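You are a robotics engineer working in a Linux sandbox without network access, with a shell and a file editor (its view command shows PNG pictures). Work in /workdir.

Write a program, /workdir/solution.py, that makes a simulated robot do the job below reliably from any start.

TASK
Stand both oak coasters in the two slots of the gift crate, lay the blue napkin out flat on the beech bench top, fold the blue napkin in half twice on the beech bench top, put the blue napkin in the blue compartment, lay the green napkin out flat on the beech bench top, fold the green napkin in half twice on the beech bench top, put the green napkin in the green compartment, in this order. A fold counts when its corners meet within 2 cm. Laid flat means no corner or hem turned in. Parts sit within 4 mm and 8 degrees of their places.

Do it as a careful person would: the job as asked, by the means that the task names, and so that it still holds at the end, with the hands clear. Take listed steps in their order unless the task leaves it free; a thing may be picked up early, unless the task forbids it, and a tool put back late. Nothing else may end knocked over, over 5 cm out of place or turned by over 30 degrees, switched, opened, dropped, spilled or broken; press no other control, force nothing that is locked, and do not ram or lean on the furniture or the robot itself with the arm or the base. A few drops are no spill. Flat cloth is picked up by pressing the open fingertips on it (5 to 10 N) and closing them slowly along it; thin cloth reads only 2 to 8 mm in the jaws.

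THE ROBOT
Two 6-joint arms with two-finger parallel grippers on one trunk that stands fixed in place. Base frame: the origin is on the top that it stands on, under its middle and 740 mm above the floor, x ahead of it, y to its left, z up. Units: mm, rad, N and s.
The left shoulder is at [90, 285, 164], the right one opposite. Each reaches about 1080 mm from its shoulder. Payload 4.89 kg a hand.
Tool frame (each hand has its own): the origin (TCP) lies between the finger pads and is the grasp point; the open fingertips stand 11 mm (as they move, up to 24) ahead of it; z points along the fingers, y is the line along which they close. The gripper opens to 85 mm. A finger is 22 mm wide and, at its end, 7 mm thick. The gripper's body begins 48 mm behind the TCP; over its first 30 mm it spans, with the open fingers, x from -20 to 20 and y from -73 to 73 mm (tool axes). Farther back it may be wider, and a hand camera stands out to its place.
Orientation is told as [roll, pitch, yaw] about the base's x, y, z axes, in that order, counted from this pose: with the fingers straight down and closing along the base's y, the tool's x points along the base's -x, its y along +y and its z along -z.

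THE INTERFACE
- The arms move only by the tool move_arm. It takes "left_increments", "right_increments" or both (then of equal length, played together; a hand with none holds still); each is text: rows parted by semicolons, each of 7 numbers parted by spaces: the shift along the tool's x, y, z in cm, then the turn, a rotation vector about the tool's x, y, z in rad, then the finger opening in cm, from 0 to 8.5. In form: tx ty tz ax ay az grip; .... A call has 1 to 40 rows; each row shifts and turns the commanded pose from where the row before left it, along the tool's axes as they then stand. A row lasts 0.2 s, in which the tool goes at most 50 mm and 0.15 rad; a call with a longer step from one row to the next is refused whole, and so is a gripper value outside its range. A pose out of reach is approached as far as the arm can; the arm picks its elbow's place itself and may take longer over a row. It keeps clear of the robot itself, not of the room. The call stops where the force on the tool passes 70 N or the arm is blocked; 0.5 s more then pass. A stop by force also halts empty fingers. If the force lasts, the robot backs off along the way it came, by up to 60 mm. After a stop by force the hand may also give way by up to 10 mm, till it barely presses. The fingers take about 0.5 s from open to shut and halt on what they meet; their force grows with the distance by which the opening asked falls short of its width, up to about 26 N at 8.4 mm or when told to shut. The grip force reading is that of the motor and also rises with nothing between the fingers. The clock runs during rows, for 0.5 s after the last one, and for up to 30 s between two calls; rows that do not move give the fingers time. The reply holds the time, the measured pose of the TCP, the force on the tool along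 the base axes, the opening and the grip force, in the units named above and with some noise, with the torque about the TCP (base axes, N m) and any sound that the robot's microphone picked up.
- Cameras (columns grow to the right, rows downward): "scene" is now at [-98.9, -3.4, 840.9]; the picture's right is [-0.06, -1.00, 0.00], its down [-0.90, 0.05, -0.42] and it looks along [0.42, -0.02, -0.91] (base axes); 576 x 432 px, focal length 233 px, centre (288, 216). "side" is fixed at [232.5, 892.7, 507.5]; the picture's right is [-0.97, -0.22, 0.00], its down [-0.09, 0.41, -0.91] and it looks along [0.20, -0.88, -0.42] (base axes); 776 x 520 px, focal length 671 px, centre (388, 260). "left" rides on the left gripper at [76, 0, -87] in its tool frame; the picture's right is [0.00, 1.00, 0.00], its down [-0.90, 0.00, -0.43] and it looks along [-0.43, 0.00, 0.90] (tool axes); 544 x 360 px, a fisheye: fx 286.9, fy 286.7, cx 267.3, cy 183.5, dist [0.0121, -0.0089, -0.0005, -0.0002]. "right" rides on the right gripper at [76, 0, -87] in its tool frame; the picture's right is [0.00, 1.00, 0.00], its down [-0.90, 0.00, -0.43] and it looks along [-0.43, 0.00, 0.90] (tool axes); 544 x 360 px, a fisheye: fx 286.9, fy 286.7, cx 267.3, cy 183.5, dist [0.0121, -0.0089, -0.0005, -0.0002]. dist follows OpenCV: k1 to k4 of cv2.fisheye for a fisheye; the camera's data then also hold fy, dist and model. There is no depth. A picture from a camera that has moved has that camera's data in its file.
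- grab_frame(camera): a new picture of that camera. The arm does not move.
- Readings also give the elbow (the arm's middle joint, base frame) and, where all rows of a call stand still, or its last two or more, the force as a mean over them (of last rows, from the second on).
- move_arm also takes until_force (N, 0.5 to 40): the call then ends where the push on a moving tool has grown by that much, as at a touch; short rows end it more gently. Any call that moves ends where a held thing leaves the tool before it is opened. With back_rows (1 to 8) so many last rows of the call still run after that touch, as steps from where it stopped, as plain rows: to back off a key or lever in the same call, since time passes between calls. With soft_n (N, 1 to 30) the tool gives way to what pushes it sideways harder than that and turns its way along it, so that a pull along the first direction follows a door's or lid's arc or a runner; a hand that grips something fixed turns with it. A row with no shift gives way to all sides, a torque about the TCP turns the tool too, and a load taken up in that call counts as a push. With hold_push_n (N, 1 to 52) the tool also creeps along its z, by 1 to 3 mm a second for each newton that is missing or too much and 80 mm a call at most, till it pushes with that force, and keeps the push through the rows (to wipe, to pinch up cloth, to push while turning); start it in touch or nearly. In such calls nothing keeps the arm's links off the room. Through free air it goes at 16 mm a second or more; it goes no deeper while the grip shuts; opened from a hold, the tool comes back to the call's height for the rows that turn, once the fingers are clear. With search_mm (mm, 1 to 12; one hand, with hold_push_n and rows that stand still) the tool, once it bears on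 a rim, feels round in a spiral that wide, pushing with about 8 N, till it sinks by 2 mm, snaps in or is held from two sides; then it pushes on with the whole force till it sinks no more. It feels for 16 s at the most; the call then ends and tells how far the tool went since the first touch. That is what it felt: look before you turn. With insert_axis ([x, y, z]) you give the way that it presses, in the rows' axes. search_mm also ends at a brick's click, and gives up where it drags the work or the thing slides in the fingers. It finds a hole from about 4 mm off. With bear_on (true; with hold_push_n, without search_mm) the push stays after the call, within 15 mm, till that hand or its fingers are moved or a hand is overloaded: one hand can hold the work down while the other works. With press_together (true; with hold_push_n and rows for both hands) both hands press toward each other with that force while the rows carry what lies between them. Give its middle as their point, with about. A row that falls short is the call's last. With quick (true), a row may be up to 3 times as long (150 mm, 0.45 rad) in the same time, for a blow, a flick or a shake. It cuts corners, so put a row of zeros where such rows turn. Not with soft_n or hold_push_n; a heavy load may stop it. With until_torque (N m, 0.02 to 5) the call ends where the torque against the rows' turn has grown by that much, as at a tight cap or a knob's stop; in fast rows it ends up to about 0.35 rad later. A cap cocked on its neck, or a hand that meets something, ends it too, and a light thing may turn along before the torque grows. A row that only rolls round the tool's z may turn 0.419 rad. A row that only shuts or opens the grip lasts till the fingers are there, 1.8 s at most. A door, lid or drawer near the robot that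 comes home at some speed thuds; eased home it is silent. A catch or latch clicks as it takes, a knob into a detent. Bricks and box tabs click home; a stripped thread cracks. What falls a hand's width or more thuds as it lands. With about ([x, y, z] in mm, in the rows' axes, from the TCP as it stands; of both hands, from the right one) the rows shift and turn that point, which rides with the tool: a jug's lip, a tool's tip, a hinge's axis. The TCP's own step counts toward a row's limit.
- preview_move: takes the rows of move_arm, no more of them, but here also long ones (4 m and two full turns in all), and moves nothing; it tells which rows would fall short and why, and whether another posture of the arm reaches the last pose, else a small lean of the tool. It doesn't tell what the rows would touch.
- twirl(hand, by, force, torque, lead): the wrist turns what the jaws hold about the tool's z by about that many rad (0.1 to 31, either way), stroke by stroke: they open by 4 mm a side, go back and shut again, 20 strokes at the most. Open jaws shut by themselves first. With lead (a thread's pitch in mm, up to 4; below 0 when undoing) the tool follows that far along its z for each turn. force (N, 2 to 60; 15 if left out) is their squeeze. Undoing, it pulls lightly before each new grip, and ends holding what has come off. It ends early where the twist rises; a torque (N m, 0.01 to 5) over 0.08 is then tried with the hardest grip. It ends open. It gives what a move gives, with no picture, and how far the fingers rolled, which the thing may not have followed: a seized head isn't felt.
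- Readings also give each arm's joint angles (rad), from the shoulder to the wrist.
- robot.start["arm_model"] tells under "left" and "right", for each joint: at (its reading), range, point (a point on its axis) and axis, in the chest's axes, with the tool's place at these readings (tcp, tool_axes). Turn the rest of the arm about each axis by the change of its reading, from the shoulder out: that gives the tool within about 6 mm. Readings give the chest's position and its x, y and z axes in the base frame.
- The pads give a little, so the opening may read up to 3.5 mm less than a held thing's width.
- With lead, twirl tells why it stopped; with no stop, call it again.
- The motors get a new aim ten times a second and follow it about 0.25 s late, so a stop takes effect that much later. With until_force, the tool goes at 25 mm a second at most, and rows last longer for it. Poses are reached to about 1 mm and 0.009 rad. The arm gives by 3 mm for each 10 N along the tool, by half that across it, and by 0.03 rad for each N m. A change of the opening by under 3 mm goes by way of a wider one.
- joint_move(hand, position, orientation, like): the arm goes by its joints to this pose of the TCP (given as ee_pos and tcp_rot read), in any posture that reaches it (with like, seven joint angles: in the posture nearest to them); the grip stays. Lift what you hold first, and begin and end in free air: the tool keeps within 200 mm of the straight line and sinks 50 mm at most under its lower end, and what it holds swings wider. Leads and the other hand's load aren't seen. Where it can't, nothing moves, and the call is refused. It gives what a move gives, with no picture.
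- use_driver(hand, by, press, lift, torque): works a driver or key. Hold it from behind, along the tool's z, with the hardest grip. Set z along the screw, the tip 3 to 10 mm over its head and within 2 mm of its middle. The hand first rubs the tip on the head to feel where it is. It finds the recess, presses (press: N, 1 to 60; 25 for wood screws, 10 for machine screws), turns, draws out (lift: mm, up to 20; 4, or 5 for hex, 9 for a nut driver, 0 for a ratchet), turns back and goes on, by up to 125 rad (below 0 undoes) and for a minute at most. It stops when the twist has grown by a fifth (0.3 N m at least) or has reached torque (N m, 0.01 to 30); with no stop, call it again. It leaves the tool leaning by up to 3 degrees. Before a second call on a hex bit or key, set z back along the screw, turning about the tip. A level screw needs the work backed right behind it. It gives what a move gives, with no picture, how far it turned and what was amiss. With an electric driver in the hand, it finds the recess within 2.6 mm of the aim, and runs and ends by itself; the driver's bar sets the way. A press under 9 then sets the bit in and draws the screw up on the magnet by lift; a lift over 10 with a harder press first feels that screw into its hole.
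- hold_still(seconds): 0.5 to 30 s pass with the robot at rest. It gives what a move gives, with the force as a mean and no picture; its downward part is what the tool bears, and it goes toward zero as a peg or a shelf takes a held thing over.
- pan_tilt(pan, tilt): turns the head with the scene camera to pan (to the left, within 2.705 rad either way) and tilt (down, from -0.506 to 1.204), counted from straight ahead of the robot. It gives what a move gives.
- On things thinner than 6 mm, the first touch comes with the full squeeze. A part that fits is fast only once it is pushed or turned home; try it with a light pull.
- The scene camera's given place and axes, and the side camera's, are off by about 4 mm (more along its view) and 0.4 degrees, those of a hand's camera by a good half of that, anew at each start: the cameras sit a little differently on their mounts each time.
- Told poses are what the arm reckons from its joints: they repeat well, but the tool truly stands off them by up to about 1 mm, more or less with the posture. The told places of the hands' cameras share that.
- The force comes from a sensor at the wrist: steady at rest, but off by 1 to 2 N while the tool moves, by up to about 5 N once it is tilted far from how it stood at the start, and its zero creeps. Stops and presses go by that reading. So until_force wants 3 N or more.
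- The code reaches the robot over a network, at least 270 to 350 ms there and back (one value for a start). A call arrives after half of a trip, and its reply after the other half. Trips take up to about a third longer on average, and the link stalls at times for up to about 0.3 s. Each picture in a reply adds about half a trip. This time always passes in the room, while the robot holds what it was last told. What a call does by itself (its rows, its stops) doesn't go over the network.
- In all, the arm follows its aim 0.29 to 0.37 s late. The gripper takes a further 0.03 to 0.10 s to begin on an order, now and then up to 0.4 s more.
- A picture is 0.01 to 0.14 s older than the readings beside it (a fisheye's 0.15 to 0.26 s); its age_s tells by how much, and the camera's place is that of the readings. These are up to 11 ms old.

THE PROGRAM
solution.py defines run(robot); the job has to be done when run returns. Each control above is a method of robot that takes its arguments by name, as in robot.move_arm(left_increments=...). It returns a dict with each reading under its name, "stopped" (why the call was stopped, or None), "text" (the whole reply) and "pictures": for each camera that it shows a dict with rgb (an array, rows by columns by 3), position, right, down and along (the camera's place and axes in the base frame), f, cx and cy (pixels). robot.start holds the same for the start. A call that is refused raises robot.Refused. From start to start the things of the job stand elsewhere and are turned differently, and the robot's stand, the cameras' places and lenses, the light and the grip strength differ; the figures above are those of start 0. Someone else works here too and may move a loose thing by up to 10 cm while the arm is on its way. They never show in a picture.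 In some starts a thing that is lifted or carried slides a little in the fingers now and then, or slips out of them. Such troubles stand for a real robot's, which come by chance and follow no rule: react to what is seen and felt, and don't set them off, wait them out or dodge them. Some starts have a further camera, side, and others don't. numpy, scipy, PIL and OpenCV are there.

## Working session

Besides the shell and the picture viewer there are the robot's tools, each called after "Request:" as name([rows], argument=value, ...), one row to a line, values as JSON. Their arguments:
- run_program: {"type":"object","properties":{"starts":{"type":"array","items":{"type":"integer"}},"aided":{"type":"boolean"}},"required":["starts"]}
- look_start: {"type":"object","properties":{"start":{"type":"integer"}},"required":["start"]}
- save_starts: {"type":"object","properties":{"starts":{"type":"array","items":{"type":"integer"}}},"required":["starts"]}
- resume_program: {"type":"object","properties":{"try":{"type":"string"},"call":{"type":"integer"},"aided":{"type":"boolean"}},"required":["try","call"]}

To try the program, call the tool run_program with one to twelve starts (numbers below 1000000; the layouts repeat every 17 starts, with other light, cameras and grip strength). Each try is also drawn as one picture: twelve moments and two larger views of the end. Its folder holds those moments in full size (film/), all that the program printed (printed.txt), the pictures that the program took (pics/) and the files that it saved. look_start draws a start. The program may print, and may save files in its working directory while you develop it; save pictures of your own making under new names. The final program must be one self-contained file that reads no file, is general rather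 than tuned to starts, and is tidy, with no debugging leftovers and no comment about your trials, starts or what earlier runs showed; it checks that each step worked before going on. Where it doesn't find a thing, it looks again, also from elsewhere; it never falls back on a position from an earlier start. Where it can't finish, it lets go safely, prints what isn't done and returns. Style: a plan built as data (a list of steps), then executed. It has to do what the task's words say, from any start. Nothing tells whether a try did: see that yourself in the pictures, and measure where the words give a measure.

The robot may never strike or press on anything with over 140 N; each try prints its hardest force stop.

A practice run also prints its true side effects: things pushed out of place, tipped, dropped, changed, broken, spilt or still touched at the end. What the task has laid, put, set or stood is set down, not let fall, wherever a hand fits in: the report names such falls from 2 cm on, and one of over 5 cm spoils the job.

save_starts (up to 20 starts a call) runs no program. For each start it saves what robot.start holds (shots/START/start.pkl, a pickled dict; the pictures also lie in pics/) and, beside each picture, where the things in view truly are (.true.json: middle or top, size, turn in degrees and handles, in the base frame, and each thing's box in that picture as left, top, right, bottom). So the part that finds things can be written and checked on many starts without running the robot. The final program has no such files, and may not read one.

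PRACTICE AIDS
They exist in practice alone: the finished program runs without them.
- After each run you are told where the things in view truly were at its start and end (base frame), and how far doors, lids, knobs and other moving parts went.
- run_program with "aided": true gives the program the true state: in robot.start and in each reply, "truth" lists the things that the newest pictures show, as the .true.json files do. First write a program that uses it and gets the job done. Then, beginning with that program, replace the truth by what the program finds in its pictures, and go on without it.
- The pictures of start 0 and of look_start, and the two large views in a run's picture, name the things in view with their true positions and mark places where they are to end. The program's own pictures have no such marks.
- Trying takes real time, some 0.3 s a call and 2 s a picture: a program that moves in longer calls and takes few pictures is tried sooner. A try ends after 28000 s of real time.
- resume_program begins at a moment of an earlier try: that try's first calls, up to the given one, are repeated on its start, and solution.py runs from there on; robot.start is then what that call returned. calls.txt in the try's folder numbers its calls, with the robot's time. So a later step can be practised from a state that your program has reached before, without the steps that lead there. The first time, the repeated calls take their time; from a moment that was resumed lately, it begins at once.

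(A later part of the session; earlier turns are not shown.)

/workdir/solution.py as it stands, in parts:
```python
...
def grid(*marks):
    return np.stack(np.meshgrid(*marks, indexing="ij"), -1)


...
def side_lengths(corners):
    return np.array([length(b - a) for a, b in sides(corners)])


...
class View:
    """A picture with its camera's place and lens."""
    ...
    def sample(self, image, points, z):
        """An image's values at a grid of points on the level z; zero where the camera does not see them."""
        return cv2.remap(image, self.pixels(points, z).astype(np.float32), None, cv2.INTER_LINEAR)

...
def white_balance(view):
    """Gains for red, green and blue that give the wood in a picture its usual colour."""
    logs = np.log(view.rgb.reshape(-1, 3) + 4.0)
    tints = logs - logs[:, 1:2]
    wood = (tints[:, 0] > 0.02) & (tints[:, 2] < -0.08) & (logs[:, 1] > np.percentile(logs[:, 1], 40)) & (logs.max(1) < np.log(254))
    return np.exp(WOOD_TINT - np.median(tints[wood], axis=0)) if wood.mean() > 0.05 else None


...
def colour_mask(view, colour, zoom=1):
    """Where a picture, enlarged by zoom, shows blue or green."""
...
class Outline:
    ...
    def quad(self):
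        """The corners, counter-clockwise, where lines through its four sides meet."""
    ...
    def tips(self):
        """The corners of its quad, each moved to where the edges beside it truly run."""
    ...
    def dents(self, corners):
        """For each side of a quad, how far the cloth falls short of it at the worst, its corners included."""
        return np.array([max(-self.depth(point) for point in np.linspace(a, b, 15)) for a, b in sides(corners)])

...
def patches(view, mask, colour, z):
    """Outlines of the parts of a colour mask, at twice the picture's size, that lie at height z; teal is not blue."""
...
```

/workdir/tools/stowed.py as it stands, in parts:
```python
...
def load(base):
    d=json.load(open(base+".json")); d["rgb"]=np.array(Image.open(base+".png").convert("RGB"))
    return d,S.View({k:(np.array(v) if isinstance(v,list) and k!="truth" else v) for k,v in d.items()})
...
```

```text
16 s: stand a coaster in the right slot
76 s: stand a coaster in the left slot
116 s: look the bench over
141 s: lay the blue napkin out flat
209 s: lay the blue napkin out flat
251 s: lay the blue napkin out flat
283 s: fold the blue napkin in half
315 s: fold the blue napkin in half again
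379 s: put the blue napkin in its compartment
425 s: lay the green napkin out flat
490 s: lay the green napkin out flat
530 s: lay the green napkin out flat
562 s: fold the green napkin in half
592 s: fold the green napkin in half again
655 s: put the green napkin in its compartment
All done.

start 185: the program ran to its end; ended at 1138 s after 467 calls; force stops 0; side effects: none; picture: runs/062_start185/film.png
truly, at the start (base frame, mm): oak coaster middle [435.0, 515.0, 53.0], turned 6.0 degrees; oak coaster middle [429.0, 571.0, 53.0], turned 6.0 degrees; blue napkin middle [455.0, -229.0, 21.0], its own corners [[453.0, -252.0, 1.0], [528.0, -247.0, 2.0], [520.0, -214.0, 9.0], [360.0, -195.0, 1.0]], 23% lying open; beech bench top top [325.0, 25.0, 0.0], turned -90.0 degrees; blue compartment top [475.0, -83.0, 6.0], turned 0.0 degrees; green napkin middle [485.0, 292.0, 19.0], its own corners [[486.0, 286.0, 1.0], [585.0, 287.0, 3.0], [528.0, 288.0, 51.0], [377.0, 304.0, 1.0]], 20% lying open; green compartment top [475.0, 133.0, 6.0], turned 0.0 degrees; plywood gift crate middle [475.0, 25.0, 18.0], turned 0.0 degrees; door lever middle [772.0, 761.0, 281.0], turned to -0.0 degrees (shut 0.0, open 40.0); coaster holder middle [432.0, 543.0, 12.0], turned 6.0 degrees; door middle [772.0, 1050.0, 259.0], turned to 0.0 degrees (shut 0.0, open 100.0); light switch rocker middle [736.0, 350.0, 403.0], turned to 7.0 degrees (shut -7.0, open 7.0)
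truly, at the end (base frame, mm): oak coaster middle [474.0, 38.0, 51.0], turned 0.0 degrees; oak coaster middle [474.0, 13.0, 51.0], turned 0.0 degrees; blue napkin middle [478.0, -84.0, 11.0], its own corners [[546.0, -139.0, 7.0], [545.0, -142.0, 8.0], [532.0, -141.0, 8.0], [519.0, -145.0, 16.0]], 26% lying open; beech bench top top [325.0, 25.0, 0.0], turned -90.0 degrees; blue compartment top [475.0, -83.0, 6.0], turned 0.0 degrees; green napkin middle [479.0, 136.0, 10.0], its own corners [[507.0, 194.0, 25.0], [497.0, 189.0, 35.0], [548.0, 192.0, 9.0], [547.0, 194.0, 10.0]], 25% lying open; green compartment top [475.0, 133.0, 6.0], turned 0.0 degrees; red t-shirt middle [270.0, -401.0, 34.0], its own corners (two of the hem, then the upper outer ends) [[357.0, -436.0, 2.0], [258.0, -309.0, 2.0], [233.0, -384.0, 1.0], [309.0, -487.0, 1.0]], the middle of its top edge [200.0, -447.0, 10.0], 21% lying open; yellow t-shirt middle [270.0, 451.0, 33.0], its own corners (two of the hem, then the upper outer ends) [[306.0, 537.0, 2.0], [179.0, 437.0, 2.0], [253.0, 413.0, 1.0], [357.0, 489.0, 1.0]], the middle of its top edge [317.0, 380.0, 12.0], 21% lying open; folded teal t-shirt middle [522.0, -466.0, 30.0], turned -90.0 degrees; folded teal t-shirt middle [525.0, -464.0, 10.0], turned -91.0 degrees; coaster holder middle [432.0, 543.0, 12.0], turned 7.0 degrees; plywood gift crate middle [475.0, 25.0, 18.0], turned 0.0 degrees; light switch rocker middle [736.0, 350.0, 403.0], turned to 7.0 degrees (shut -7.0, open 7.0)
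truly, parts that move: door lever turns from 0 (shut) to 40 (open) degrees: -0 at the start, -0 to -0 on the way, -0 at the end; door turns from 0 (shut) to 100 (open) degrees: 0 at the start, 0 to 0 on the way, 0 at the end; light switch rocker turns from -7 (shut) to 7 (open) degrees: 7 at the start, 7 to 7 on the way, 7 at the end
0 s: find the crate
16 s: stand a coaster in the right slot
60 s: stand a coaster in the left slot
97 s: look the bench over
121 s: lay the blue napkin out flat
187 s: lay the blue napkin out flat
228 s: lay the blue napkin out flat
260 s: fold the blue napkin in half
292 s: lay the blue napkin out flat
360 s: lay the blue napkin out flat
402 s: lay the blue napkin out flat
434 s: lay the blue napkin out flat
452 s: fold the blue napkin in half
484 s: fold the blue napkin in half again
544 s: lay the blue napkin out flat
610 s: lay the blue napkin out flat
652 s: lay the blue napkin out flat
683 s: fold the blue napkin in half
715 s: fold the blue napkin in half again
777 s: put the blue napkin in its compartment
843 s: lay the green napkin out flat
906 s: lay the green napkin out flat
946 s: lay the green napkin out flat
978 s: fold the green napkin in half
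1008 s: fold the green napkin in half again
1070 s: put the green napkin in its compartment
All done.

start 186: the program ran to its end; ended at 810 s after 337 calls; force stops 0; side effects: none; picture: runs/062_start186/film.png
truly, at the start (base frame, mm): oak coaster middle [509.0, 346.0, 53.0], turned -32.0 degrees; oak coaster middle [539.0, 394.0, 53.0], turned -32.0 degrees; blue napkin middle [455.0, -378.0, 21.0], its own corners [[453.0, -402.0, 1.0], [529.0, -397.0, 2.0], [520.0, -364.0, 9.0], [360.0, -345.0, 1.0]], 23% lying open; beech bench top top [325.0, -125.0, 0.0], turned -90.0 degrees; blue compartment top [475.0, -233.0, 6.0], turned 0.0 degrees; green napkin middle [505.0, 160.0, 17.0], its own corners [[509.0, 146.0, 4.0], [587.0, 144.0, 1.0], [554.0, 157.0, 63.0], [383.0, 181.0, 1.0]], 25% lying open; green compartment top [475.0, -17.0, 6.0], turned 0.0 degrees; light switch rocker middle [735.0, 200.0, 403.0], turned to 7.0 degrees (shut -7.0, open 7.0); coaster holder middle [524.0, 370.0, 12.0], turned -32.0 degrees; plywood gift crate middle [475.0, -125.0, 18.0], turned 0.0 degrees; yellow t-shirt middle [270.0, 300.0, 33.0], its own corners (two of the hem, then the upper outer ends) [[306.0, 387.0, 2.0], [179.0, 286.0, 2.0], [253.0, 263.0, 1.0], [357.0, 339.0, 1.0]], the middle of its top edge [317.0, 230.0, 10.0], 21% lying open; folded teal t-shirt middle [522.0, -616.0, 30.0], turned -89.0 degrees; folded teal t-shirt middle [525.0, -614.0, 10.0], turned -91.0 degrees
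truly, at the end (base frame, mm): oak coaster middle [475.0, -113.0, 51.0], turned 0.0 degrees; oak coaster middle [474.0, -137.0, 51.0], turned 0.0 degrees; blue napkin middle [476.0, -236.0, 11.0], its own corners [[537.0, -289.0, 14.0], [518.0, -294.0, 21.0], [548.0, -297.0, 7.0], [531.0, -301.0, 14.0]], 26% lying open; beech bench top top [325.0, -125.0, 0.0], turned -90.0 degrees; blue compartment top [475.0, -233.0, 6.0], turned 0.0 degrees; green napkin middle [479.0, -15.0, 11.0], its own corners [[550.0, 41.0, 8.0], [517.0, 49.0, 16.0], [523.0, 49.0, 23.0], [531.0, 44.0, 21.0]], 27% lying open; green compartment top [475.0, -17.0, 6.0], turned 0.0 degrees; yellow t-shirt middle [270.0, 300.0, 33.0], its own corners (two of the hem, then the upper outer ends) [[306.0, 387.0, 2.0], [179.0, 286.0, 2.0], [253.0, 263.0, 1.0], [357.0, 339.0, 1.0]], the middle of its top edge [317.0, 230.0, 10.0], 21% lying open; coaster holder middle [524.0, 370.0, 12.0], turned -32.0 degrees; plywood gift crate middle [475.0, -125.0, 18.0], turned 0.0 degrees; red t-shirt middle [270.0, -551.0, 34.0], its own corners (two of the hem, then the upper outer ends) [[357.0, -586.0, 2.0], [258.0, -459.0, 2.0], [233.0, -534.0, 1.0], [309.0, -637.0, 1.0]], the middle of its top edge [200.0, -597.0, 10.0], 21% lying open; light switch rocker middle [735.0, 200.0, 403.0], turned to 7.0 degrees (shut -7.0, open 7.0)
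truly, parts that move: light switch rocker turns from -7 (shut) to 7 (open) degrees: 7 at the start, 7 to 7 on the way, 7 at the end; door lever turns from 0 (shut) to 40 (open) degrees: -0 at the start, -0 to -0 on the way, -0 at the end
0 s: find the crate
16 s: stand a coaster in the right slot
62 s: stand a coaster in the left slot
105 s: look the bench over
127 s: lay the blue napkin out flat
192 s: lay the blue napkin out flat
234 s: lay the blue napkin out flat
266 s: fold the blue napkin in half
298 s: fold the blue napkin in half again
361 s: put the blue napkin in its compartment
409 s: lay the green napkin out flat
474 s: lay the green napkin out flat
514 s: lay the green napkin out flat
546 s: lay the green napkin out flat
578 s: lay the green napkin out flat
618 s: lay the green napkin out flat
650 s: lay the green napkin out flat
668 s: fold the green napkin in half
698 s: fold the green napkin in half again
761 s: put the green napkin in its compartment
All done.

start 187: the program ran to its end; ended at 949 s after 405 calls; force stops 1, the hardest at 70 N; side effects: none; picture: runs/062_start187/film.png
truly, at the start (base frame, mm): oak coaster middle [540.0, 388.0, 53.0], turned -8.0 degrees; oak coaster middle [549.0, 443.0, 53.0], turned -8.0 degrees; blue napkin middle [455.0, -279.0, 21.0], its own corners [[453.0, -302.0, 1.0], [528.0, -297.0, 2.0], [520.0, -264.0, 9.0], [360.0, -245.0, 1.0]], 23% lying open; beech bench top top [325.0, -25.0, 0.0], turned -90.0 degrees; blue compartment top [475.0, -133.0, 6.0], turned 0.0 degrees; green napkin middle [506.0, 270.0, 20.0], its own corners [[511.0, 256.0, 1.0], [577.0, 296.0, 19.0], [560.0, 266.0, 42.0], [428.0, 246.0, 6.0]], 19% lying open; green compartment top [475.0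, 83.0, 6.0], turned 0.0 degrees; light switch rocker middle [736.0, 300.0, 403.0], turned to 7.0 degrees (shut -7.0, open 7.0); coaster holder middle [545.0, 416.0, 12.0], turned -8.0 degrees; plywood gift crate middle [475.0, -25.0, 18.0], turned 0.0 degrees; door lever middle [772.0, 711.0, 281.0], turned to -0.0 degrees (shut 0.0, open 40.0)
truly, at the end (base frame, mm): oak coaster middle [476.0, -13.0, 51.0], turned 0.0 degrees; oak coaster middle [474.0, -37.0, 51.0], turned 0.0 degrees; blue napkin middle [479.0, -133.0, 11.0], its own corners [[531.0, -192.0, 14.0], [525.0, -194.0, 13.0], [556.0, -187.0, 7.0], [548.0, -182.0, 10.0]], 27% lying open; beech bench top top [325.0, -25.0, 0.0], turned -90.0 degrees; blue compartment top [475.0, -133.0, 6.0], turned 0.0 degrees; green napkin middle [473.0, 83.0, 10.0], its own corners [[530.0, 143.0, 13.0], [519.0, 127.0, 10.0], [534.0, 140.0, 7.0], [533.0, 143.0, 8.0]], 25% lying open; green compartment top [475.0, 83.0, 6.0], turned 0.0 degrees; yellow t-shirt middle [271.0, 400.0, 33.0], its own corners (two of the hem, then the upper outer ends) [[306.0, 487.0, 2.0], [179.0, 386.0, 2.0], [253.0, 363.0, 1.0], [357.0, 439.0, 1.0]], the middle of its top edge [317.0, 329.0, 10.0], 21% lying open; red t-shirt middle [270.0, -451.0, 34.0], its own corners (two of the hem, then the upper outer ends) [[357.0, -486.0, 2.0], [258.0, -359.0, 2.0], [233.0, -434.0, 1.0], [309.0, -537.0, 1.0]], the middle of its top edge [200.0, -497.0, 10.0], 21% lying open; coaster holder middle [545.0, 416.0, 12.0], turned -8.0 degrees; folded teal t-shirt middle [522.0, -516.0, 30.0], turned -90.0 degrees; folded teal t-shirt middle [525.0, -514.0, 10.0], turned -91.0 degrees; light switch rocker middle [736.0, 300.0, 403.0], turned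 to 7.0 degrees (shut -7.0, open 7.0); plywood gift crate middle [475.0, -25.0, 18.0], turned 0.0 degrees
truly, parts that move: light switch rocker turns from -7 (shut) to 7 (open) degrees: 7 at the start, 7 to 7 on the way, 7 at the end; door lever turns from 0 (shut) to 40 (open) degrees: -0 at the start, -0 to -0 on the way, -0 at the end
0 s: find the crate
16 s: stand a coaster in the right slot
58 s: stand a coaster in the left slot
98 s: look the bench over
122 s: lay the blue napkin out flat
188 s: lay the blue napkin out flat
230 s: lay the blue napkin out flat
261 s: lay the blue napkin out flat
279 s: lay the blue napkin out flat
311 s: fold the blue napkin in half
342 s: fold the blue napkin in half again
404 s: put the blue napkin in its compartment
450 s: lay the green napkin out flat
514 s: lay the green napkin out flat
553 s: lay the green napkin out flat
584 s: lay the green napkin out flat
615 s: lay the green napkin out flat
656 s: lay the green napkin out flat
687 s: lay the green napkin out flat
718 s: lay the green napkin out flat
757 s: lay the green napkin out flat
788 s: fold the green napkin in half
819 s: fold the green napkin in half again
881 s: put the green napkin in its compartment
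All done.

start 188: the program ran to its end; ended at 747 s after 298 calls; force stops 0; side effects: none; picture: runs/062_start188/film.png
truly, at the start (base frame, mm): oak coaster middle [512.0, 430.0, 53.0], turned -33.0 degrees; oak coaster middle [543.0, 477.0, 53.0], turned -33.0 degrees; blue napkin middle [455.0, -278.0, 21.0], its own corners [[453.0, -302.0, 1.0], [529.0, -297.0, 2.0], [520.0, -264.0, 9.0], [360.0, -245.0, 1.0]], 23% lying open; beech bench top top [325.0, -25.0, 0.0], turned -90.0 degrees; blue compartment top [475.0, -133.0, 6.0], turned 0.0 degrees; green napkin middle [489.0, 257.0, 15.0], its own corners [[489.0, 247.0, 1.0], [571.0, 254.0, 7.0], [597.0, 280.0, 1.0], [371.0, 316.0, 2.0]], 35% lying open; green compartment top [475.0, 83.0, 6.0], turned 0.0 degrees; plywood gift crate middle [475.0, -25.0, 18.0], turned 0.0 degrees; yellow t-shirt middle [271.0, 400.0, 33.0], its own corners (two of the hem, then the upper outer ends) [[306.0, 487.0, 2.0], [178.0, 386.0, 2.0], [253.0, 363.0, 1.0], [357.0, 439.0, 1.0]], the middle of its top edge [317.0, 330.0, 10.0], 21% lying open; coaster holder middle [528.0, 453.0, 12.0], turned -33.0 degrees
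truly, at the end (base frame, mm): oak coaster middle [476.0, -37.0, 51.0], turned 0.0 degrees; oak coaster middle [473.0, -12.0, 51.0], turned 0.0 degrees; blue napkin middle [470.0, -138.0, 11.0], its own corners [[531.0, -201.0, 19.0], [527.0, -199.0, 15.0], [525.0, -197.0, 7.0], [521.0, -197.0, 7.0]], 25% lying open; beech bench top top [325.0, -25.0, 0.0], turned -90.0 degrees; blue compartment top [475.0, -133.0, 6.0], turned 0.0 degrees; green napkin middle [479.0, 85.0, 10.0], its own corners [[550.0, 32.0, 7.0], [548.0, 29.0, 9.0], [535.0, 31.0, 15.0], [524.0, 38.0, 20.0]], 25% lying open; green compartment top [475.0, 83.0, 6.0], turned 0.0 degrees; yellow t-shirt middle [270.0, 400.0, 33.0], its own corners (two of the hem, then the upper outer ends) [[306.0, 487.0, 2.0], [178.0, 386.0, 2.0], [253.0, 363.0, 1.0], [357.0, 439.0, 1.0]], the middle of its top edge [317.0, 330.0, 10.0], 21% lying open; red t-shirt middle [270.0, -451.0, 34.0], its own corners (two of the hem, then the upper outer ends) [[357.0, -486.0, 2.0], [258.0, -359.0, 2.0], [233.0, -434.0, 1.0], [309.0, -537.0, 1.0]], the middle of its top edge [200.0, -497.0, 10.0], 21% lying open; coaster holder middle [526.0, 451.0, 12.0], turned -34.0 degrees; folded teal t-shirt middle [522.0, -516.0, 30.0], turned -89.0 degrees; folded teal t-shirt middle [525.0, -514.0, 10.0], turned -91.0 degrees; plywood gift crate middle [475.0, -25.0, 18.0], turned 0.0 degrees; light switch rocker middle [735.0, 300.0, 403.0], turned to 7.0 degrees (shut -7.0, open 7.0)
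truly, parts that move: light switch rocker turns from -7 (shut) to 7 (open) degrees: 7 at the start, 7 to 7 on the way, 7 at the end; door lever turns from 0 (shut) to 40 (open) degrees: -0 at the start, -0 to -0 on the way, -0 at the end
0 s: find the crate
16 s: stand a coaster in the right slot
58 s: stand a coaster in the left slot
97 s: look the bench over
122 s: lay the blue napkin out flat
193 s: lay the blue napkin out flat
236 s: lay the blue napkin out flat
269 s: fold the blue napkin in half
301 s: fold the blue napkin in half again
366 s: put the blue napkin in its compartment
415 s: lay the green napkin out flat
485 s: lay the green napkin out flat
526 s: lay the green napkin out flat
560 s: lay the green napkin out flat
579 s: fold the green napkin in half
612 s: fold the green napkin in half again
676 s: put the green napkin in its compartment
All done.

start 189: the program ran to its end; ended at 1928 s after 771 calls; force stops 0; side effects: none; picture: runs/062_start189/film.png
truly, at the start (base frame, mm): oak coaster middle [637.0, 383.0, 53.0], turned 27.0 degrees; oak coaster middle [612.0, 433.0, 53.0], turned 27.0 degrees; blue napkin middle [455.0, -279.0, 21.0], its own corners [[453.0, -302.0, 1.0], [528.0, -297.0, 2.0], [520.0, -264.0, 9.0], [360.0, -245.0, 1.0]], 23% lying open; beech bench top top [325.0, -25.0, 0.0], turned -90.0 degrees; blue compartment top [475.0, -133.0, 6.0], turned 0.0 degrees; green napkin middle [486.0, 285.0, 21.0], its own corners [[488.0, 272.0, 1.0], [562.0, 284.0, 2.0], [543.0, 269.0, 22.0], [405.0, 280.0, 2.0]], 19% lying open; green compartment top [475.0, 83.0, 6.0], turned 0.0 degrees; light switch rocker middle [736.0, 300.0, 403.0], turned to 7.0 degrees (shut -7.0, open 7.0); plywood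 gift crate middle [475.0, -25.0, 18.0], turned 0.0 degrees; coaster holder middle [625.0, 408.0, 12.0], turned 27.0 degrees; folded teal t-shirt middle [522.0, -516.0, 30.0], turned -90.0 degrees; yellow t-shirt middle [271.0, 400.0, 33.0], its own corners (two of the hem, then the upper outer ends) [[306.0, 487.0, 2.0], [179.0, 386.0, 2.0], [253.0, 363.0, 1.0], [357.0, 439.0, 1.0]], the middle of its top edge [317.0, 329.0, 10.0], 21% lying open; folded teal t-shirt middle [525.0, -514.0, 10.0], turned -91.0 degrees
truly, at the end (base frame, mm): oak coaster middle [475.0, -12.0, 51.0], turned 0.0 degrees; oak coaster middle [477.0, -37.0, 51.0], turned 0.0 degrees; blue napkin middle [462.0, -136.0, 13.0], its own corners [[524.0, -189.0, 7.0], [519.0, -197.0, 11.0], [517.0, -196.0, 7.0], [511.0, -191.0, 8.0]], 23% lying open; beech bench top top [325.0, -25.0, 0.0], turned -90.0 degrees; blue compartment top [475.0, -133.0, 6.0], turned 0.0 degrees; green napkin middle [233.0, -68.0, 2.0], its own corners [[112.0, 44.0, 4.0], [119.0, -190.0, 1.0], [360.0, -189.0, 5.0], [354.0, 64.0, 1.0]], 95% lying open; green compartment top [475.0, 83.0, 6.0], turned 0.0 degrees; yellow t-shirt middle [271.0, 400.0, 33.0], its own corners (two of the hem, then the upper outer ends) [[306.0, 487.0, 2.0], [179.0, 386.0, 2.0], [253.0, 363.0, 1.0], [357.0, 439.0, 1.0]], the middle of its top edge [317.0, 329.0, 10.0], 21% lying open; red t-shirt middle [270.0, -451.0, 34.0], its own corners (two of the hem, then the upper outer ends) [[357.0, -486.0, 2.0], [258.0, -359.0, 2.0], [233.0, -434.0, 1.0], [309.0, -537.0, 1.0]], the middle of its top edge [200.0, -497.0, 10.0], 21% lying open; folded teal t-shirt middle [522.0, -516.0, 30.0], turned -90.0 degrees; folded teal t-shirt middle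 [525.0, -514.0, 10.0], turned -91.0 degrees; plywood gift crate middle [475.0, -25.0, 18.0], turned 0.0 degrees; light switch rocker middle [736.0, 300.0, 403.0], turned to 7.0 degrees (shut -7.0, open 7.0); coaster holder middle [625.0, 406.0, 12.0], turned 27.0 degrees
truly, parts that move: light switch rocker turns from -7 (shut) to 7 (open) degrees: 7 at the start, 7 to 7 on the way, 7 at the end; door lever turns from 0 (shut) to 40 (open) degrees: -0 at the start, -0 to -0 on the way, -0 at the end
0 s: find the crate
16 s: stand a coaster in the right slot
58 s: stand a coaster in the left slot
107 s: look the bench over
130 s: lay the blue napkin out flat
202 s: lay the blue napkin out flat
245 s: lay the blue napkin out flat
279 s: fold the blue napkin in half
313 s: fold the blue napkin in half again
378 s: put the blue napkin in its compartment
427 s: lay the green napkin out flat
494 s: lay the green napkin out flat
536 s: lay the green napkin out flat
570 s: lay the green napkin out flat
603 s: lay the green napkin out flat
647 s: lay the green napkin out flat
680 s: lay the green napkin out flat
714 s: lay the green napkin out flat
756 s: lay the green napkin out flat
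790 s: lay the green napkin out flat
823 s: lay the green napkin out flat
896 s: lay the green napkin out flat
938 s: lay the green napkin out flat
971 s: fold the green napkin in half
1004 s: lay the green napkin out flat
Trouble at 'lay the green napkin out flat': the right hand lost its hold
1044 s: lay the green napkin out flat
1110 s: lay the green napkin out flat
1153 s: lay the green napkin out flat
1187 s: lay the green napkin out flat
1206 s: lay the green napkin out flat
1240 s: lay the green napkin out flat
1259 s: lay the green napkin out flat
1303 s: lay the green napkin out flat
1336 s: lay the green napkin out flat
1356 s: lay the green napkin out flat
1390 s: lay the green napkin out flat
1409 s: lay the green napkin out flat
1451 s: lay the green napkin out flat
1484 s: lay the green napkin out flat
1505 s: lay the green napkin out flat
1539 s: fold the green napkin in half
1570 s: fold the green napkin in half again
1634 s: lay the green napkin out flat
1704 s: lay the green napkin out flat
1746 s: lay the green napkin out flat
1780 s: lay the green napkin out flat
1814 s: lay the green napkin out flat
1855 s: lay the green napkin out flat
1889 s: lay the green napkin out flat
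Not done: lay the green napkin out flat; fold the green napkin in half; fold the green napkin in half again; put the green napkin in its compartment

start 190: the program ran to its end; ended at 847 s after 352 calls; force stops 0; side effects: none; picture: runs/062_start190/film.png
truly, at the start (base frame, mm): oak coaster middle [473.0, 341.0, 53.0], turned -27.0 degrees; oak coaster middle [498.0, 391.0, 53.0], turned -27.0 degrees; blue napkin middle [455.0, -379.0, 21.0], its own corners [[453.0, -402.0, 1.0], [528.0, -397.0, 2.0], [520.0, -364.0, 9.0], [360.0, -345.0, 1.0]], 23% lying open; beech bench top top [325.0, -125.0, 0.0], turned -90.0 degrees; blue compartment top [475.0, -233.0, 6.0], turned 0.0 degrees; green napkin middle [488.0, 168.0, 20.0], its own corners [[496.0, 161.0, 1.0], [556.0, 159.0, 10.0], [562.0, 140.0, 1.0], [394.0, 210.0, 12.0]], 21% lying open; green compartment top [475.0, -17.0, 6.0], turned 0.0 degrees; light switch rocker middle [736.0, 200.0, 403.0], turned to 7.0 degrees (shut -7.0, open 7.0); plywood gift crate middle [475.0, -125.0, 18.0], turned 0.0 degrees; coaster holder middle [486.0, 366.0, 12.0], turned -27.0 degrees; yellow t-shirt middle [271.0, 300.0, 33.0], its own corners (two of the hem, then the upper outer ends) [[306.0, 387.0, 2.0], [179.0, 286.0, 2.0], [253.0, 263.0, 1.0], [357.0, 339.0, 1.0]], the middle of its top edge [317.0, 229.0, 10.0], 21% lying open; folded teal t-shirt middle [522.0, -616.0, 30.0], turned -90.0 degrees; folded teal t-shirt middle [525.0, -614.0, 10.0], turned -91.0 degrees
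truly, at the end (base frame, mm): oak coaster middle [473.0, -113.0, 51.0], turned 0.0 degrees; oak coaster middle [473.0, -138.0, 51.0], turned 0.0 degrees; blue napkin middle [473.0, -227.0, 12.0], its own corners [[539.0, -263.0, 19.0], [533.0, -268.0, 12.0], [553.0, -282.0, 7.0], [545.0, -266.0, 10.0]], 26% lying open; beech bench top top [325.0, -125.0, 0.0], turned -90.0 degrees; blue compartment top [475.0, -234.0, 6.0], turned 0.0 degrees; green napkin middle [474.0, -17.0, 12.0], its own corners [[512.0, -96.0, 7.0], [529.0, -81.0, 7.0], [521.0, -77.0, 18.0], [530.0, -74.0, 9.0]], 25% lying open; green compartment top [475.0, -17.0, 6.0], turned 0.0 degrees; yellow t-shirt middle [271.0, 300.0, 33.0], its own corners (two of the hem, then the upper outer ends) [[306.0, 387.0, 2.0], [179.0, 286.0, 2.0], [253.0, 263.0, 1.0], [357.0, 339.0, 1.0]], the middle of its top edge [317.0, 229.0, 10.0], 21% lying open; coaster holder middle [486.0, 367.0, 12.0], turned -27.0 degrees; plywood gift crate middle [475.0, -126.0, 18.0], turned 0.0 degrees; red t-shirt middle [270.0, -551.0, 34.0], its own corners (two of the hem, then the upper outer ends) [[357.0, -586.0, 2.0], [258.0, -459.0, 2.0], [233.0, -534.0, 1.0], [309.0, -637.0, 1.0]], the middle of its top edge [200.0, -597.0, 10.0], 21% lying open; light switch rocker middle [736.0, 200.0, 403.0], turned to 7.0 degrees (shut -7.0, open 7.0)
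truly, parts that move: light switch rocker turns from -7 (shut) to 7 (open) degrees: 7 at the start, 7 to 7 on the way, 7 at the end; door lever turns from 0 (shut) to 40 (open) degrees: -0 at the start, -0 to -0 on the way, -0 at the end
0 s: find the crate
16 s: stand a coaster in the right slot
70 s: stand a coaster in the left slot
113 s: look the bench over
135 s: lay the blue napkin out flat
202 s: lay the blue napkin out flat
244 s: lay the blue napkin out flat
275 s: fold the blue napkin in half
308 s: fold the blue napkin in half again
370 s: put the blue napkin in its compartment
418 s: lay the green napkin out flat
489 s: lay the green napkin out flat
528 s: lay the green napkin out flat
560 s: lay the green napkin out flat
578 s: lay the green napkin out flat
610 s: lay the green napkin out flat
628 s: lay the green napkin out flat
668 s: lay the green napkin out flat
701 s: fold the green napkin in half
733 s: fold the green napkin in half again
796 s: put the green napkin in its compartment
All done.

start 191: the program ran to its end; ended at 1350 s after 563 calls; force stops 0; side effects: none; picture: runs/062_start191/film.png
truly, at the start (base frame, mm): oak coaster middle [464.0, 424.0, 53.0], turned -15.0 degrees; oak coaster middle [478.0, 478.0, 53.0], turned -15.0 degrees; blue napkin middle [455.0, -279.0, 21.0], its own corners [[453.0, -302.0, 1.0], [528.0, -297.0, 2.0], [520.0, -264.0, 9.0], [360.0, -245.0, 1.0]], 23% lying open; beech bench top top [325.0, -25.0, 0.0], turned -90.0 degrees; blue compartment top [475.0, -133.0, 6.0], turned 0.0 degrees; green napkin middle [470.0, 259.0, 15.0], its own corners [[475.0, 239.0, 1.0], [568.0, 271.0, 12.0], [528.0, 263.0, 48.0], [337.0, 266.0, 1.0]], 31% lying open; green compartment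 top [475.0, 83.0, 6.0], turned 0.0 degrees; light switch rocker middle [736.0, 300.0, 403.0], turned to 7.0 degrees (shut -7.0, open 7.0); coaster holder middle [471.0, 451.0, 12.0], turned -15.0 degrees; plywood gift crate middle [475.0, -25.0, 18.0], turned 0.0 degrees; door lever middle [772.0, 711.0, 281.0], turned to -0.0 degrees (shut 0.0, open 40.0); yellow t-shirt middle [271.0, 400.0, 33.0], its own corners (two of the hem, then the upper outer ends) [[306.0, 487.0, 2.0], [179.0, 386.0, 2.0], [253.0, 363.0, 1.0], [357.0, 439.0, 1.0]], the middle of its top edge [317.0, 329.0, 10.0], 21% lying open
truly, at the end (base frame, mm): oak coaster middle [474.0, -37.0, 51.0], turned 0.0 degrees; oak coaster middle [473.0, -12.0, 51.0], turned 0.0 degrees; blue napkin middle [466.0, -142.0, 12.0], its own corners [[520.0, -207.0, 21.0], [521.0, -194.0, 10.0], [524.0, -192.0, 7.0], [516.0, -197.0, 16.0]], 23% lying open; beech bench top top [325.0, -25.0, 0.0], turned -90.0 degrees; blue compartment top [475.0, -133.0, 6.0], turned 0.0 degrees; green napkin middle [475.0, 83.0, 11.0], its own corners [[549.0, 135.0, 10.0], [516.0, 150.0, 15.0], [516.0, 154.0, 14.0], [524.0, 139.0, 23.0]], 27% lying open; green compartment top [475.0, 83.0, 6.0], turned 0.0 degrees; yellow t-shirt middle [271.0, 400.0, 33.0], its own corners (two of the hem, then the upper outer ends) [[306.0, 487.0, 2.0], [179.0, 386.0, 2.0], [253.0, 363.0, 1.0], [357.0, 439.0, 1.0]], the middle of its top edge [317.0, 329.0, 10.0], 21% lying open; red t-shirt middle [270.0, -451.0, 34.0], its own corners (two of the hem, then the upper outer ends) [[357.0, -486.0, 2.0], [258.0, -359.0, 2.0], [233.0, -434.0, 1.0], [309.0, -537.0, 1.0]], the middle of its top edge [200.0, -497.0, 10.0], 21% lying open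; coaster holder middle [471.0, 451.0, 12.0], turned -15.0 degrees; folded teal t-shirt middle [522.0, -516.0, 30.0], turned -90.0 degrees; folded teal t-shirt middle [525.0, -514.0, 10.0], turned -91.0 degrees; plywood gift crate middle [475.0, -25.0, 18.0], turned 0.0 degrees; light switch rocker middle [736.0, 300.0, 403.0], turned to 7.0 degrees (shut -7.0, open 7.0)
truly, parts that move: light switch rocker turns from -7 (shut) to 7 (open) degrees: 7 at the start, 7 to 7 on the way, 7 at the end; door lever turns from 0 (shut) to 40 (open) degrees: -0 at the start, -0 to -0 on the way, -0 at the end
0 s: find the crate
16 s: stand a coaster in the right slot
55 s: stand a coaster in the left slot
92 s: look the bench over
117 s: lay the blue napkin out flat
186 s: lay the blue napkin out flat
228 s: lay the blue napkin out flat
259 s: lay the blue napkin out flat
282 s: lay the blue napkin out flat
321 s: lay the blue napkin out flat
352 s: lay the blue napkin out flat
375 s: lay the blue napkin out flat
407 s: lay the blue napkin out flat
430 s: lay the blue napkin out flat
472 s: lay the blue napkin out flat
504 s: lay the blue napkin out flat
525 s: lay the blue napkin out flat
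557 s: lay the blue napkin out flat
578 s: lay the blue napkin out flat
674 s: lay the blue napkin out flat
713 s: lay the blue napkin out flat
745 s: lay the blue napkin out flat
765 s: lay the blue napkin out flat
797 s: lay the blue napkin out flat
815 s: lay the blue napkin out flat
858 s: lay the blue napkin out flat
891 s: fold the blue napkin in half
922 s: fold the blue napkin in half again
985 s: put the blue napkin in its compartment
1052 s: lay the green napkin out flat
1117 s: lay the green napkin out flat
1156 s: lay the green napkin out flat
1188 s: lay the green napkin out flat
1207 s: fold the green napkin in half
1237 s: fold the green napkin in half again
1300 s: put the green napkin in its compartment
All done.
```

```bash
cd /workdir; cat > tools/end062.py <<'E'
import numpy as np
E={181:([[512,-160,14],[507,-163,21],[495,-164,14],[532,-151,7]],None),
182:([[519,-170,28],[530,-175,7],[523,-168,9],[510,-175,19]],[[553,17,8],[530,17,18],[528,23,19],[542,22,17]]),
183:([[527,-290,7],[520,-283,17],[535,-294,17],[519,-288,15]],[[541,48,7],[525,39,14],[534,48,19],[535,52,20]]),
184:([[534,-189,18],[523,-191,10],[550,-195,7],[536,-190,8]],[[535,145,7],[530,142,26],[527,142,23],[534,146,7]]),
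185:([[546,-139,7],[545,-142,8],[532,-141,8],[519,-145,16]],[[507,194,25],[497,189,35],[548,192,9],[547,194,10]]),
186:([[537,-289,14],[518,-294,21],[548,-297,7],[531,-301,14]],[[550,41,8],[517,49,16],[523,49,23],[531,44,21]]),
187:([[531,-192,14],[525,-194,13],[556,-187,7],[548,-182,10]],[[530,143,13],[519,127,10],[534,140,7],[533,143,8]]),
188:([[531,-201,19],[527,-199,15],[525,-197,7],[521,-197,7]],[[550,32,7],[548,29,9],[535,31,15],[524,38,20]]),
189:([[524,-189,7],[519,-197,11],[517,-196,7],[511,-191,8]],None),
190:([[539,-263,19],[533,-268,12],[553,-282,7],[545,-266,10]],[[512,-96,7],[529,-81,7],[521,-77,18],[530,-74,9]]),
191:([[520,-207,21],[521,-194,10],[524,-192,7],[516,-197,16]],[[549,135,10],[516,150,15],[516,154,14],[524,139,23]])}
for s,cs in E.items():
    print(s,[None if c is None else (round(max(np.linalg.norm(np.subtract(p,q)) for p in c for q in c),1), round(np.linalg.norm(np.array(c)-np.mean(c,0),axis=1).max(),1)) for c in cs])
E
python3 tools/end062.py
cat > tools/replay.py <<'E'
import sys,glob,json,re,numpy as np,cv2
sys.path.insert(0,'/workdir')
from PIL import Image
import solution as S
np.set_printoptions(precision=0,suppress=True)
tiles=[]
for s,lo in [(a.split(":")[0],float(a.split(":")[1])) for a in sys.argv[1:]]:
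    gains={}
    for f in sorted(glob.glob(f"runs/062_start{s}/pics/*.json")):
        cam=f.split("_")[-1][:-5]
        if cam not in("left","right"): continue
        d=json.load(open(f)); d["rgb"]=np.array(Image.open(f[:-5]+".png").convert("RGB"))
        try: v=S.View(d)
        except Exception as e: print(d.keys()); raise
        if cam not in gains and v.axes[2,2]<-0.85: gains[cam]=S.white_balance(v)
        if not(v.axes[2,2]<-0.85 and v.pos[2]>340 and v.pos[0]<420): continue
        if gains.get(cam) is not None: v.rgb=np.where(v.rgb.max(-1,keepdims=True)<252,v.rgb*gains[cam],v.rgb)
        for col in("blue","green"):
            os=[o for o in S.patches(v,S.colour_mask(v,col,2),col,3.0) if 120<o.middle[0]<340 and abs(o.middle[1])<130]
            if not os: continue
            o=max(os,key=lambda o:o.area)
            if o.area/250**2<lo: continue
            q,t=o.quad(),o.tips(); sp=S.side_lengths(t); dia=np.ptp(np.linalg.norm(t[:2]-t[2:],axis=1))
            txt="%s %s a%.2f s%.0f d%.0f x%.0f"%(s,f.split("/")[-1][:3],o.area/250**2,sp.min(),o.dents(q).max(),dia)
            im=np.ascontiguousarray(np.clip(v.sample(v.rgb.astype(np.float32),o.middle+S.grid(np.arange(160,-160,-1.5),np.arange(160,-160,-1.5)),3.0),0,255).astype(np.uint8))
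            cv2.putText(im,txt,(2,12),0,0.4,(255,255,255),1); tiles.append(im)
tiles=tiles[:42]
while len(tiles)%7: tiles.append(np.zeros_like(tiles[0]))
Image.fromarray(np.vstack([np.hstack(tiles[i:i+7]) for i in range(0,len(tiles),7)])).save("/workdir/view/a.png")
E
timeout 60 python3 tools/replay.py 180:0.85 && cp view/a.png view/b.png; timeout 60 python3 tools/replay.py 183:0.2
```

```text
181 [(np.float64(39.8), np.float64(23.3)), None]
182 [(np.float64(24.2), np.float64(13.3)), (np.float64(28.0), np.float64(16.8))]
183 [(np.float64(18.6), np.float64(11.5)), (np.float64(19.6), np.float64(11.7))]
184 [(np.float64(27.5), np.float64(15.2)), (np.float64(19.9), np.float64(10.5))]
185 [(np.float64(29.1), np.float64(17.9)), (np.float64(57.3), np.float64(31.8))]
186 [(np.float64(33.2), np.float64(17.1)), (np.float64(34.9), np.float64(22.2))]
187 [(np.float64(32.3), np.float64(16.6)), (np.float64(21.4), np.float64(15.1))]
188 [(np.float64(16.1), np.float64(9.0)), (np.float64(29.7), np.float64(17.8))]
189 [(np.float64(13.2), np.float64(7.7)), None]
190 [(np.float64(26.5), np.float64(16.9)), (np.float64(28.5), np.float64(18.1))]
191 [(np.float64(20.9), np.float64(12.1)), (np.float64(38.3), np.float64(25.3))]
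```

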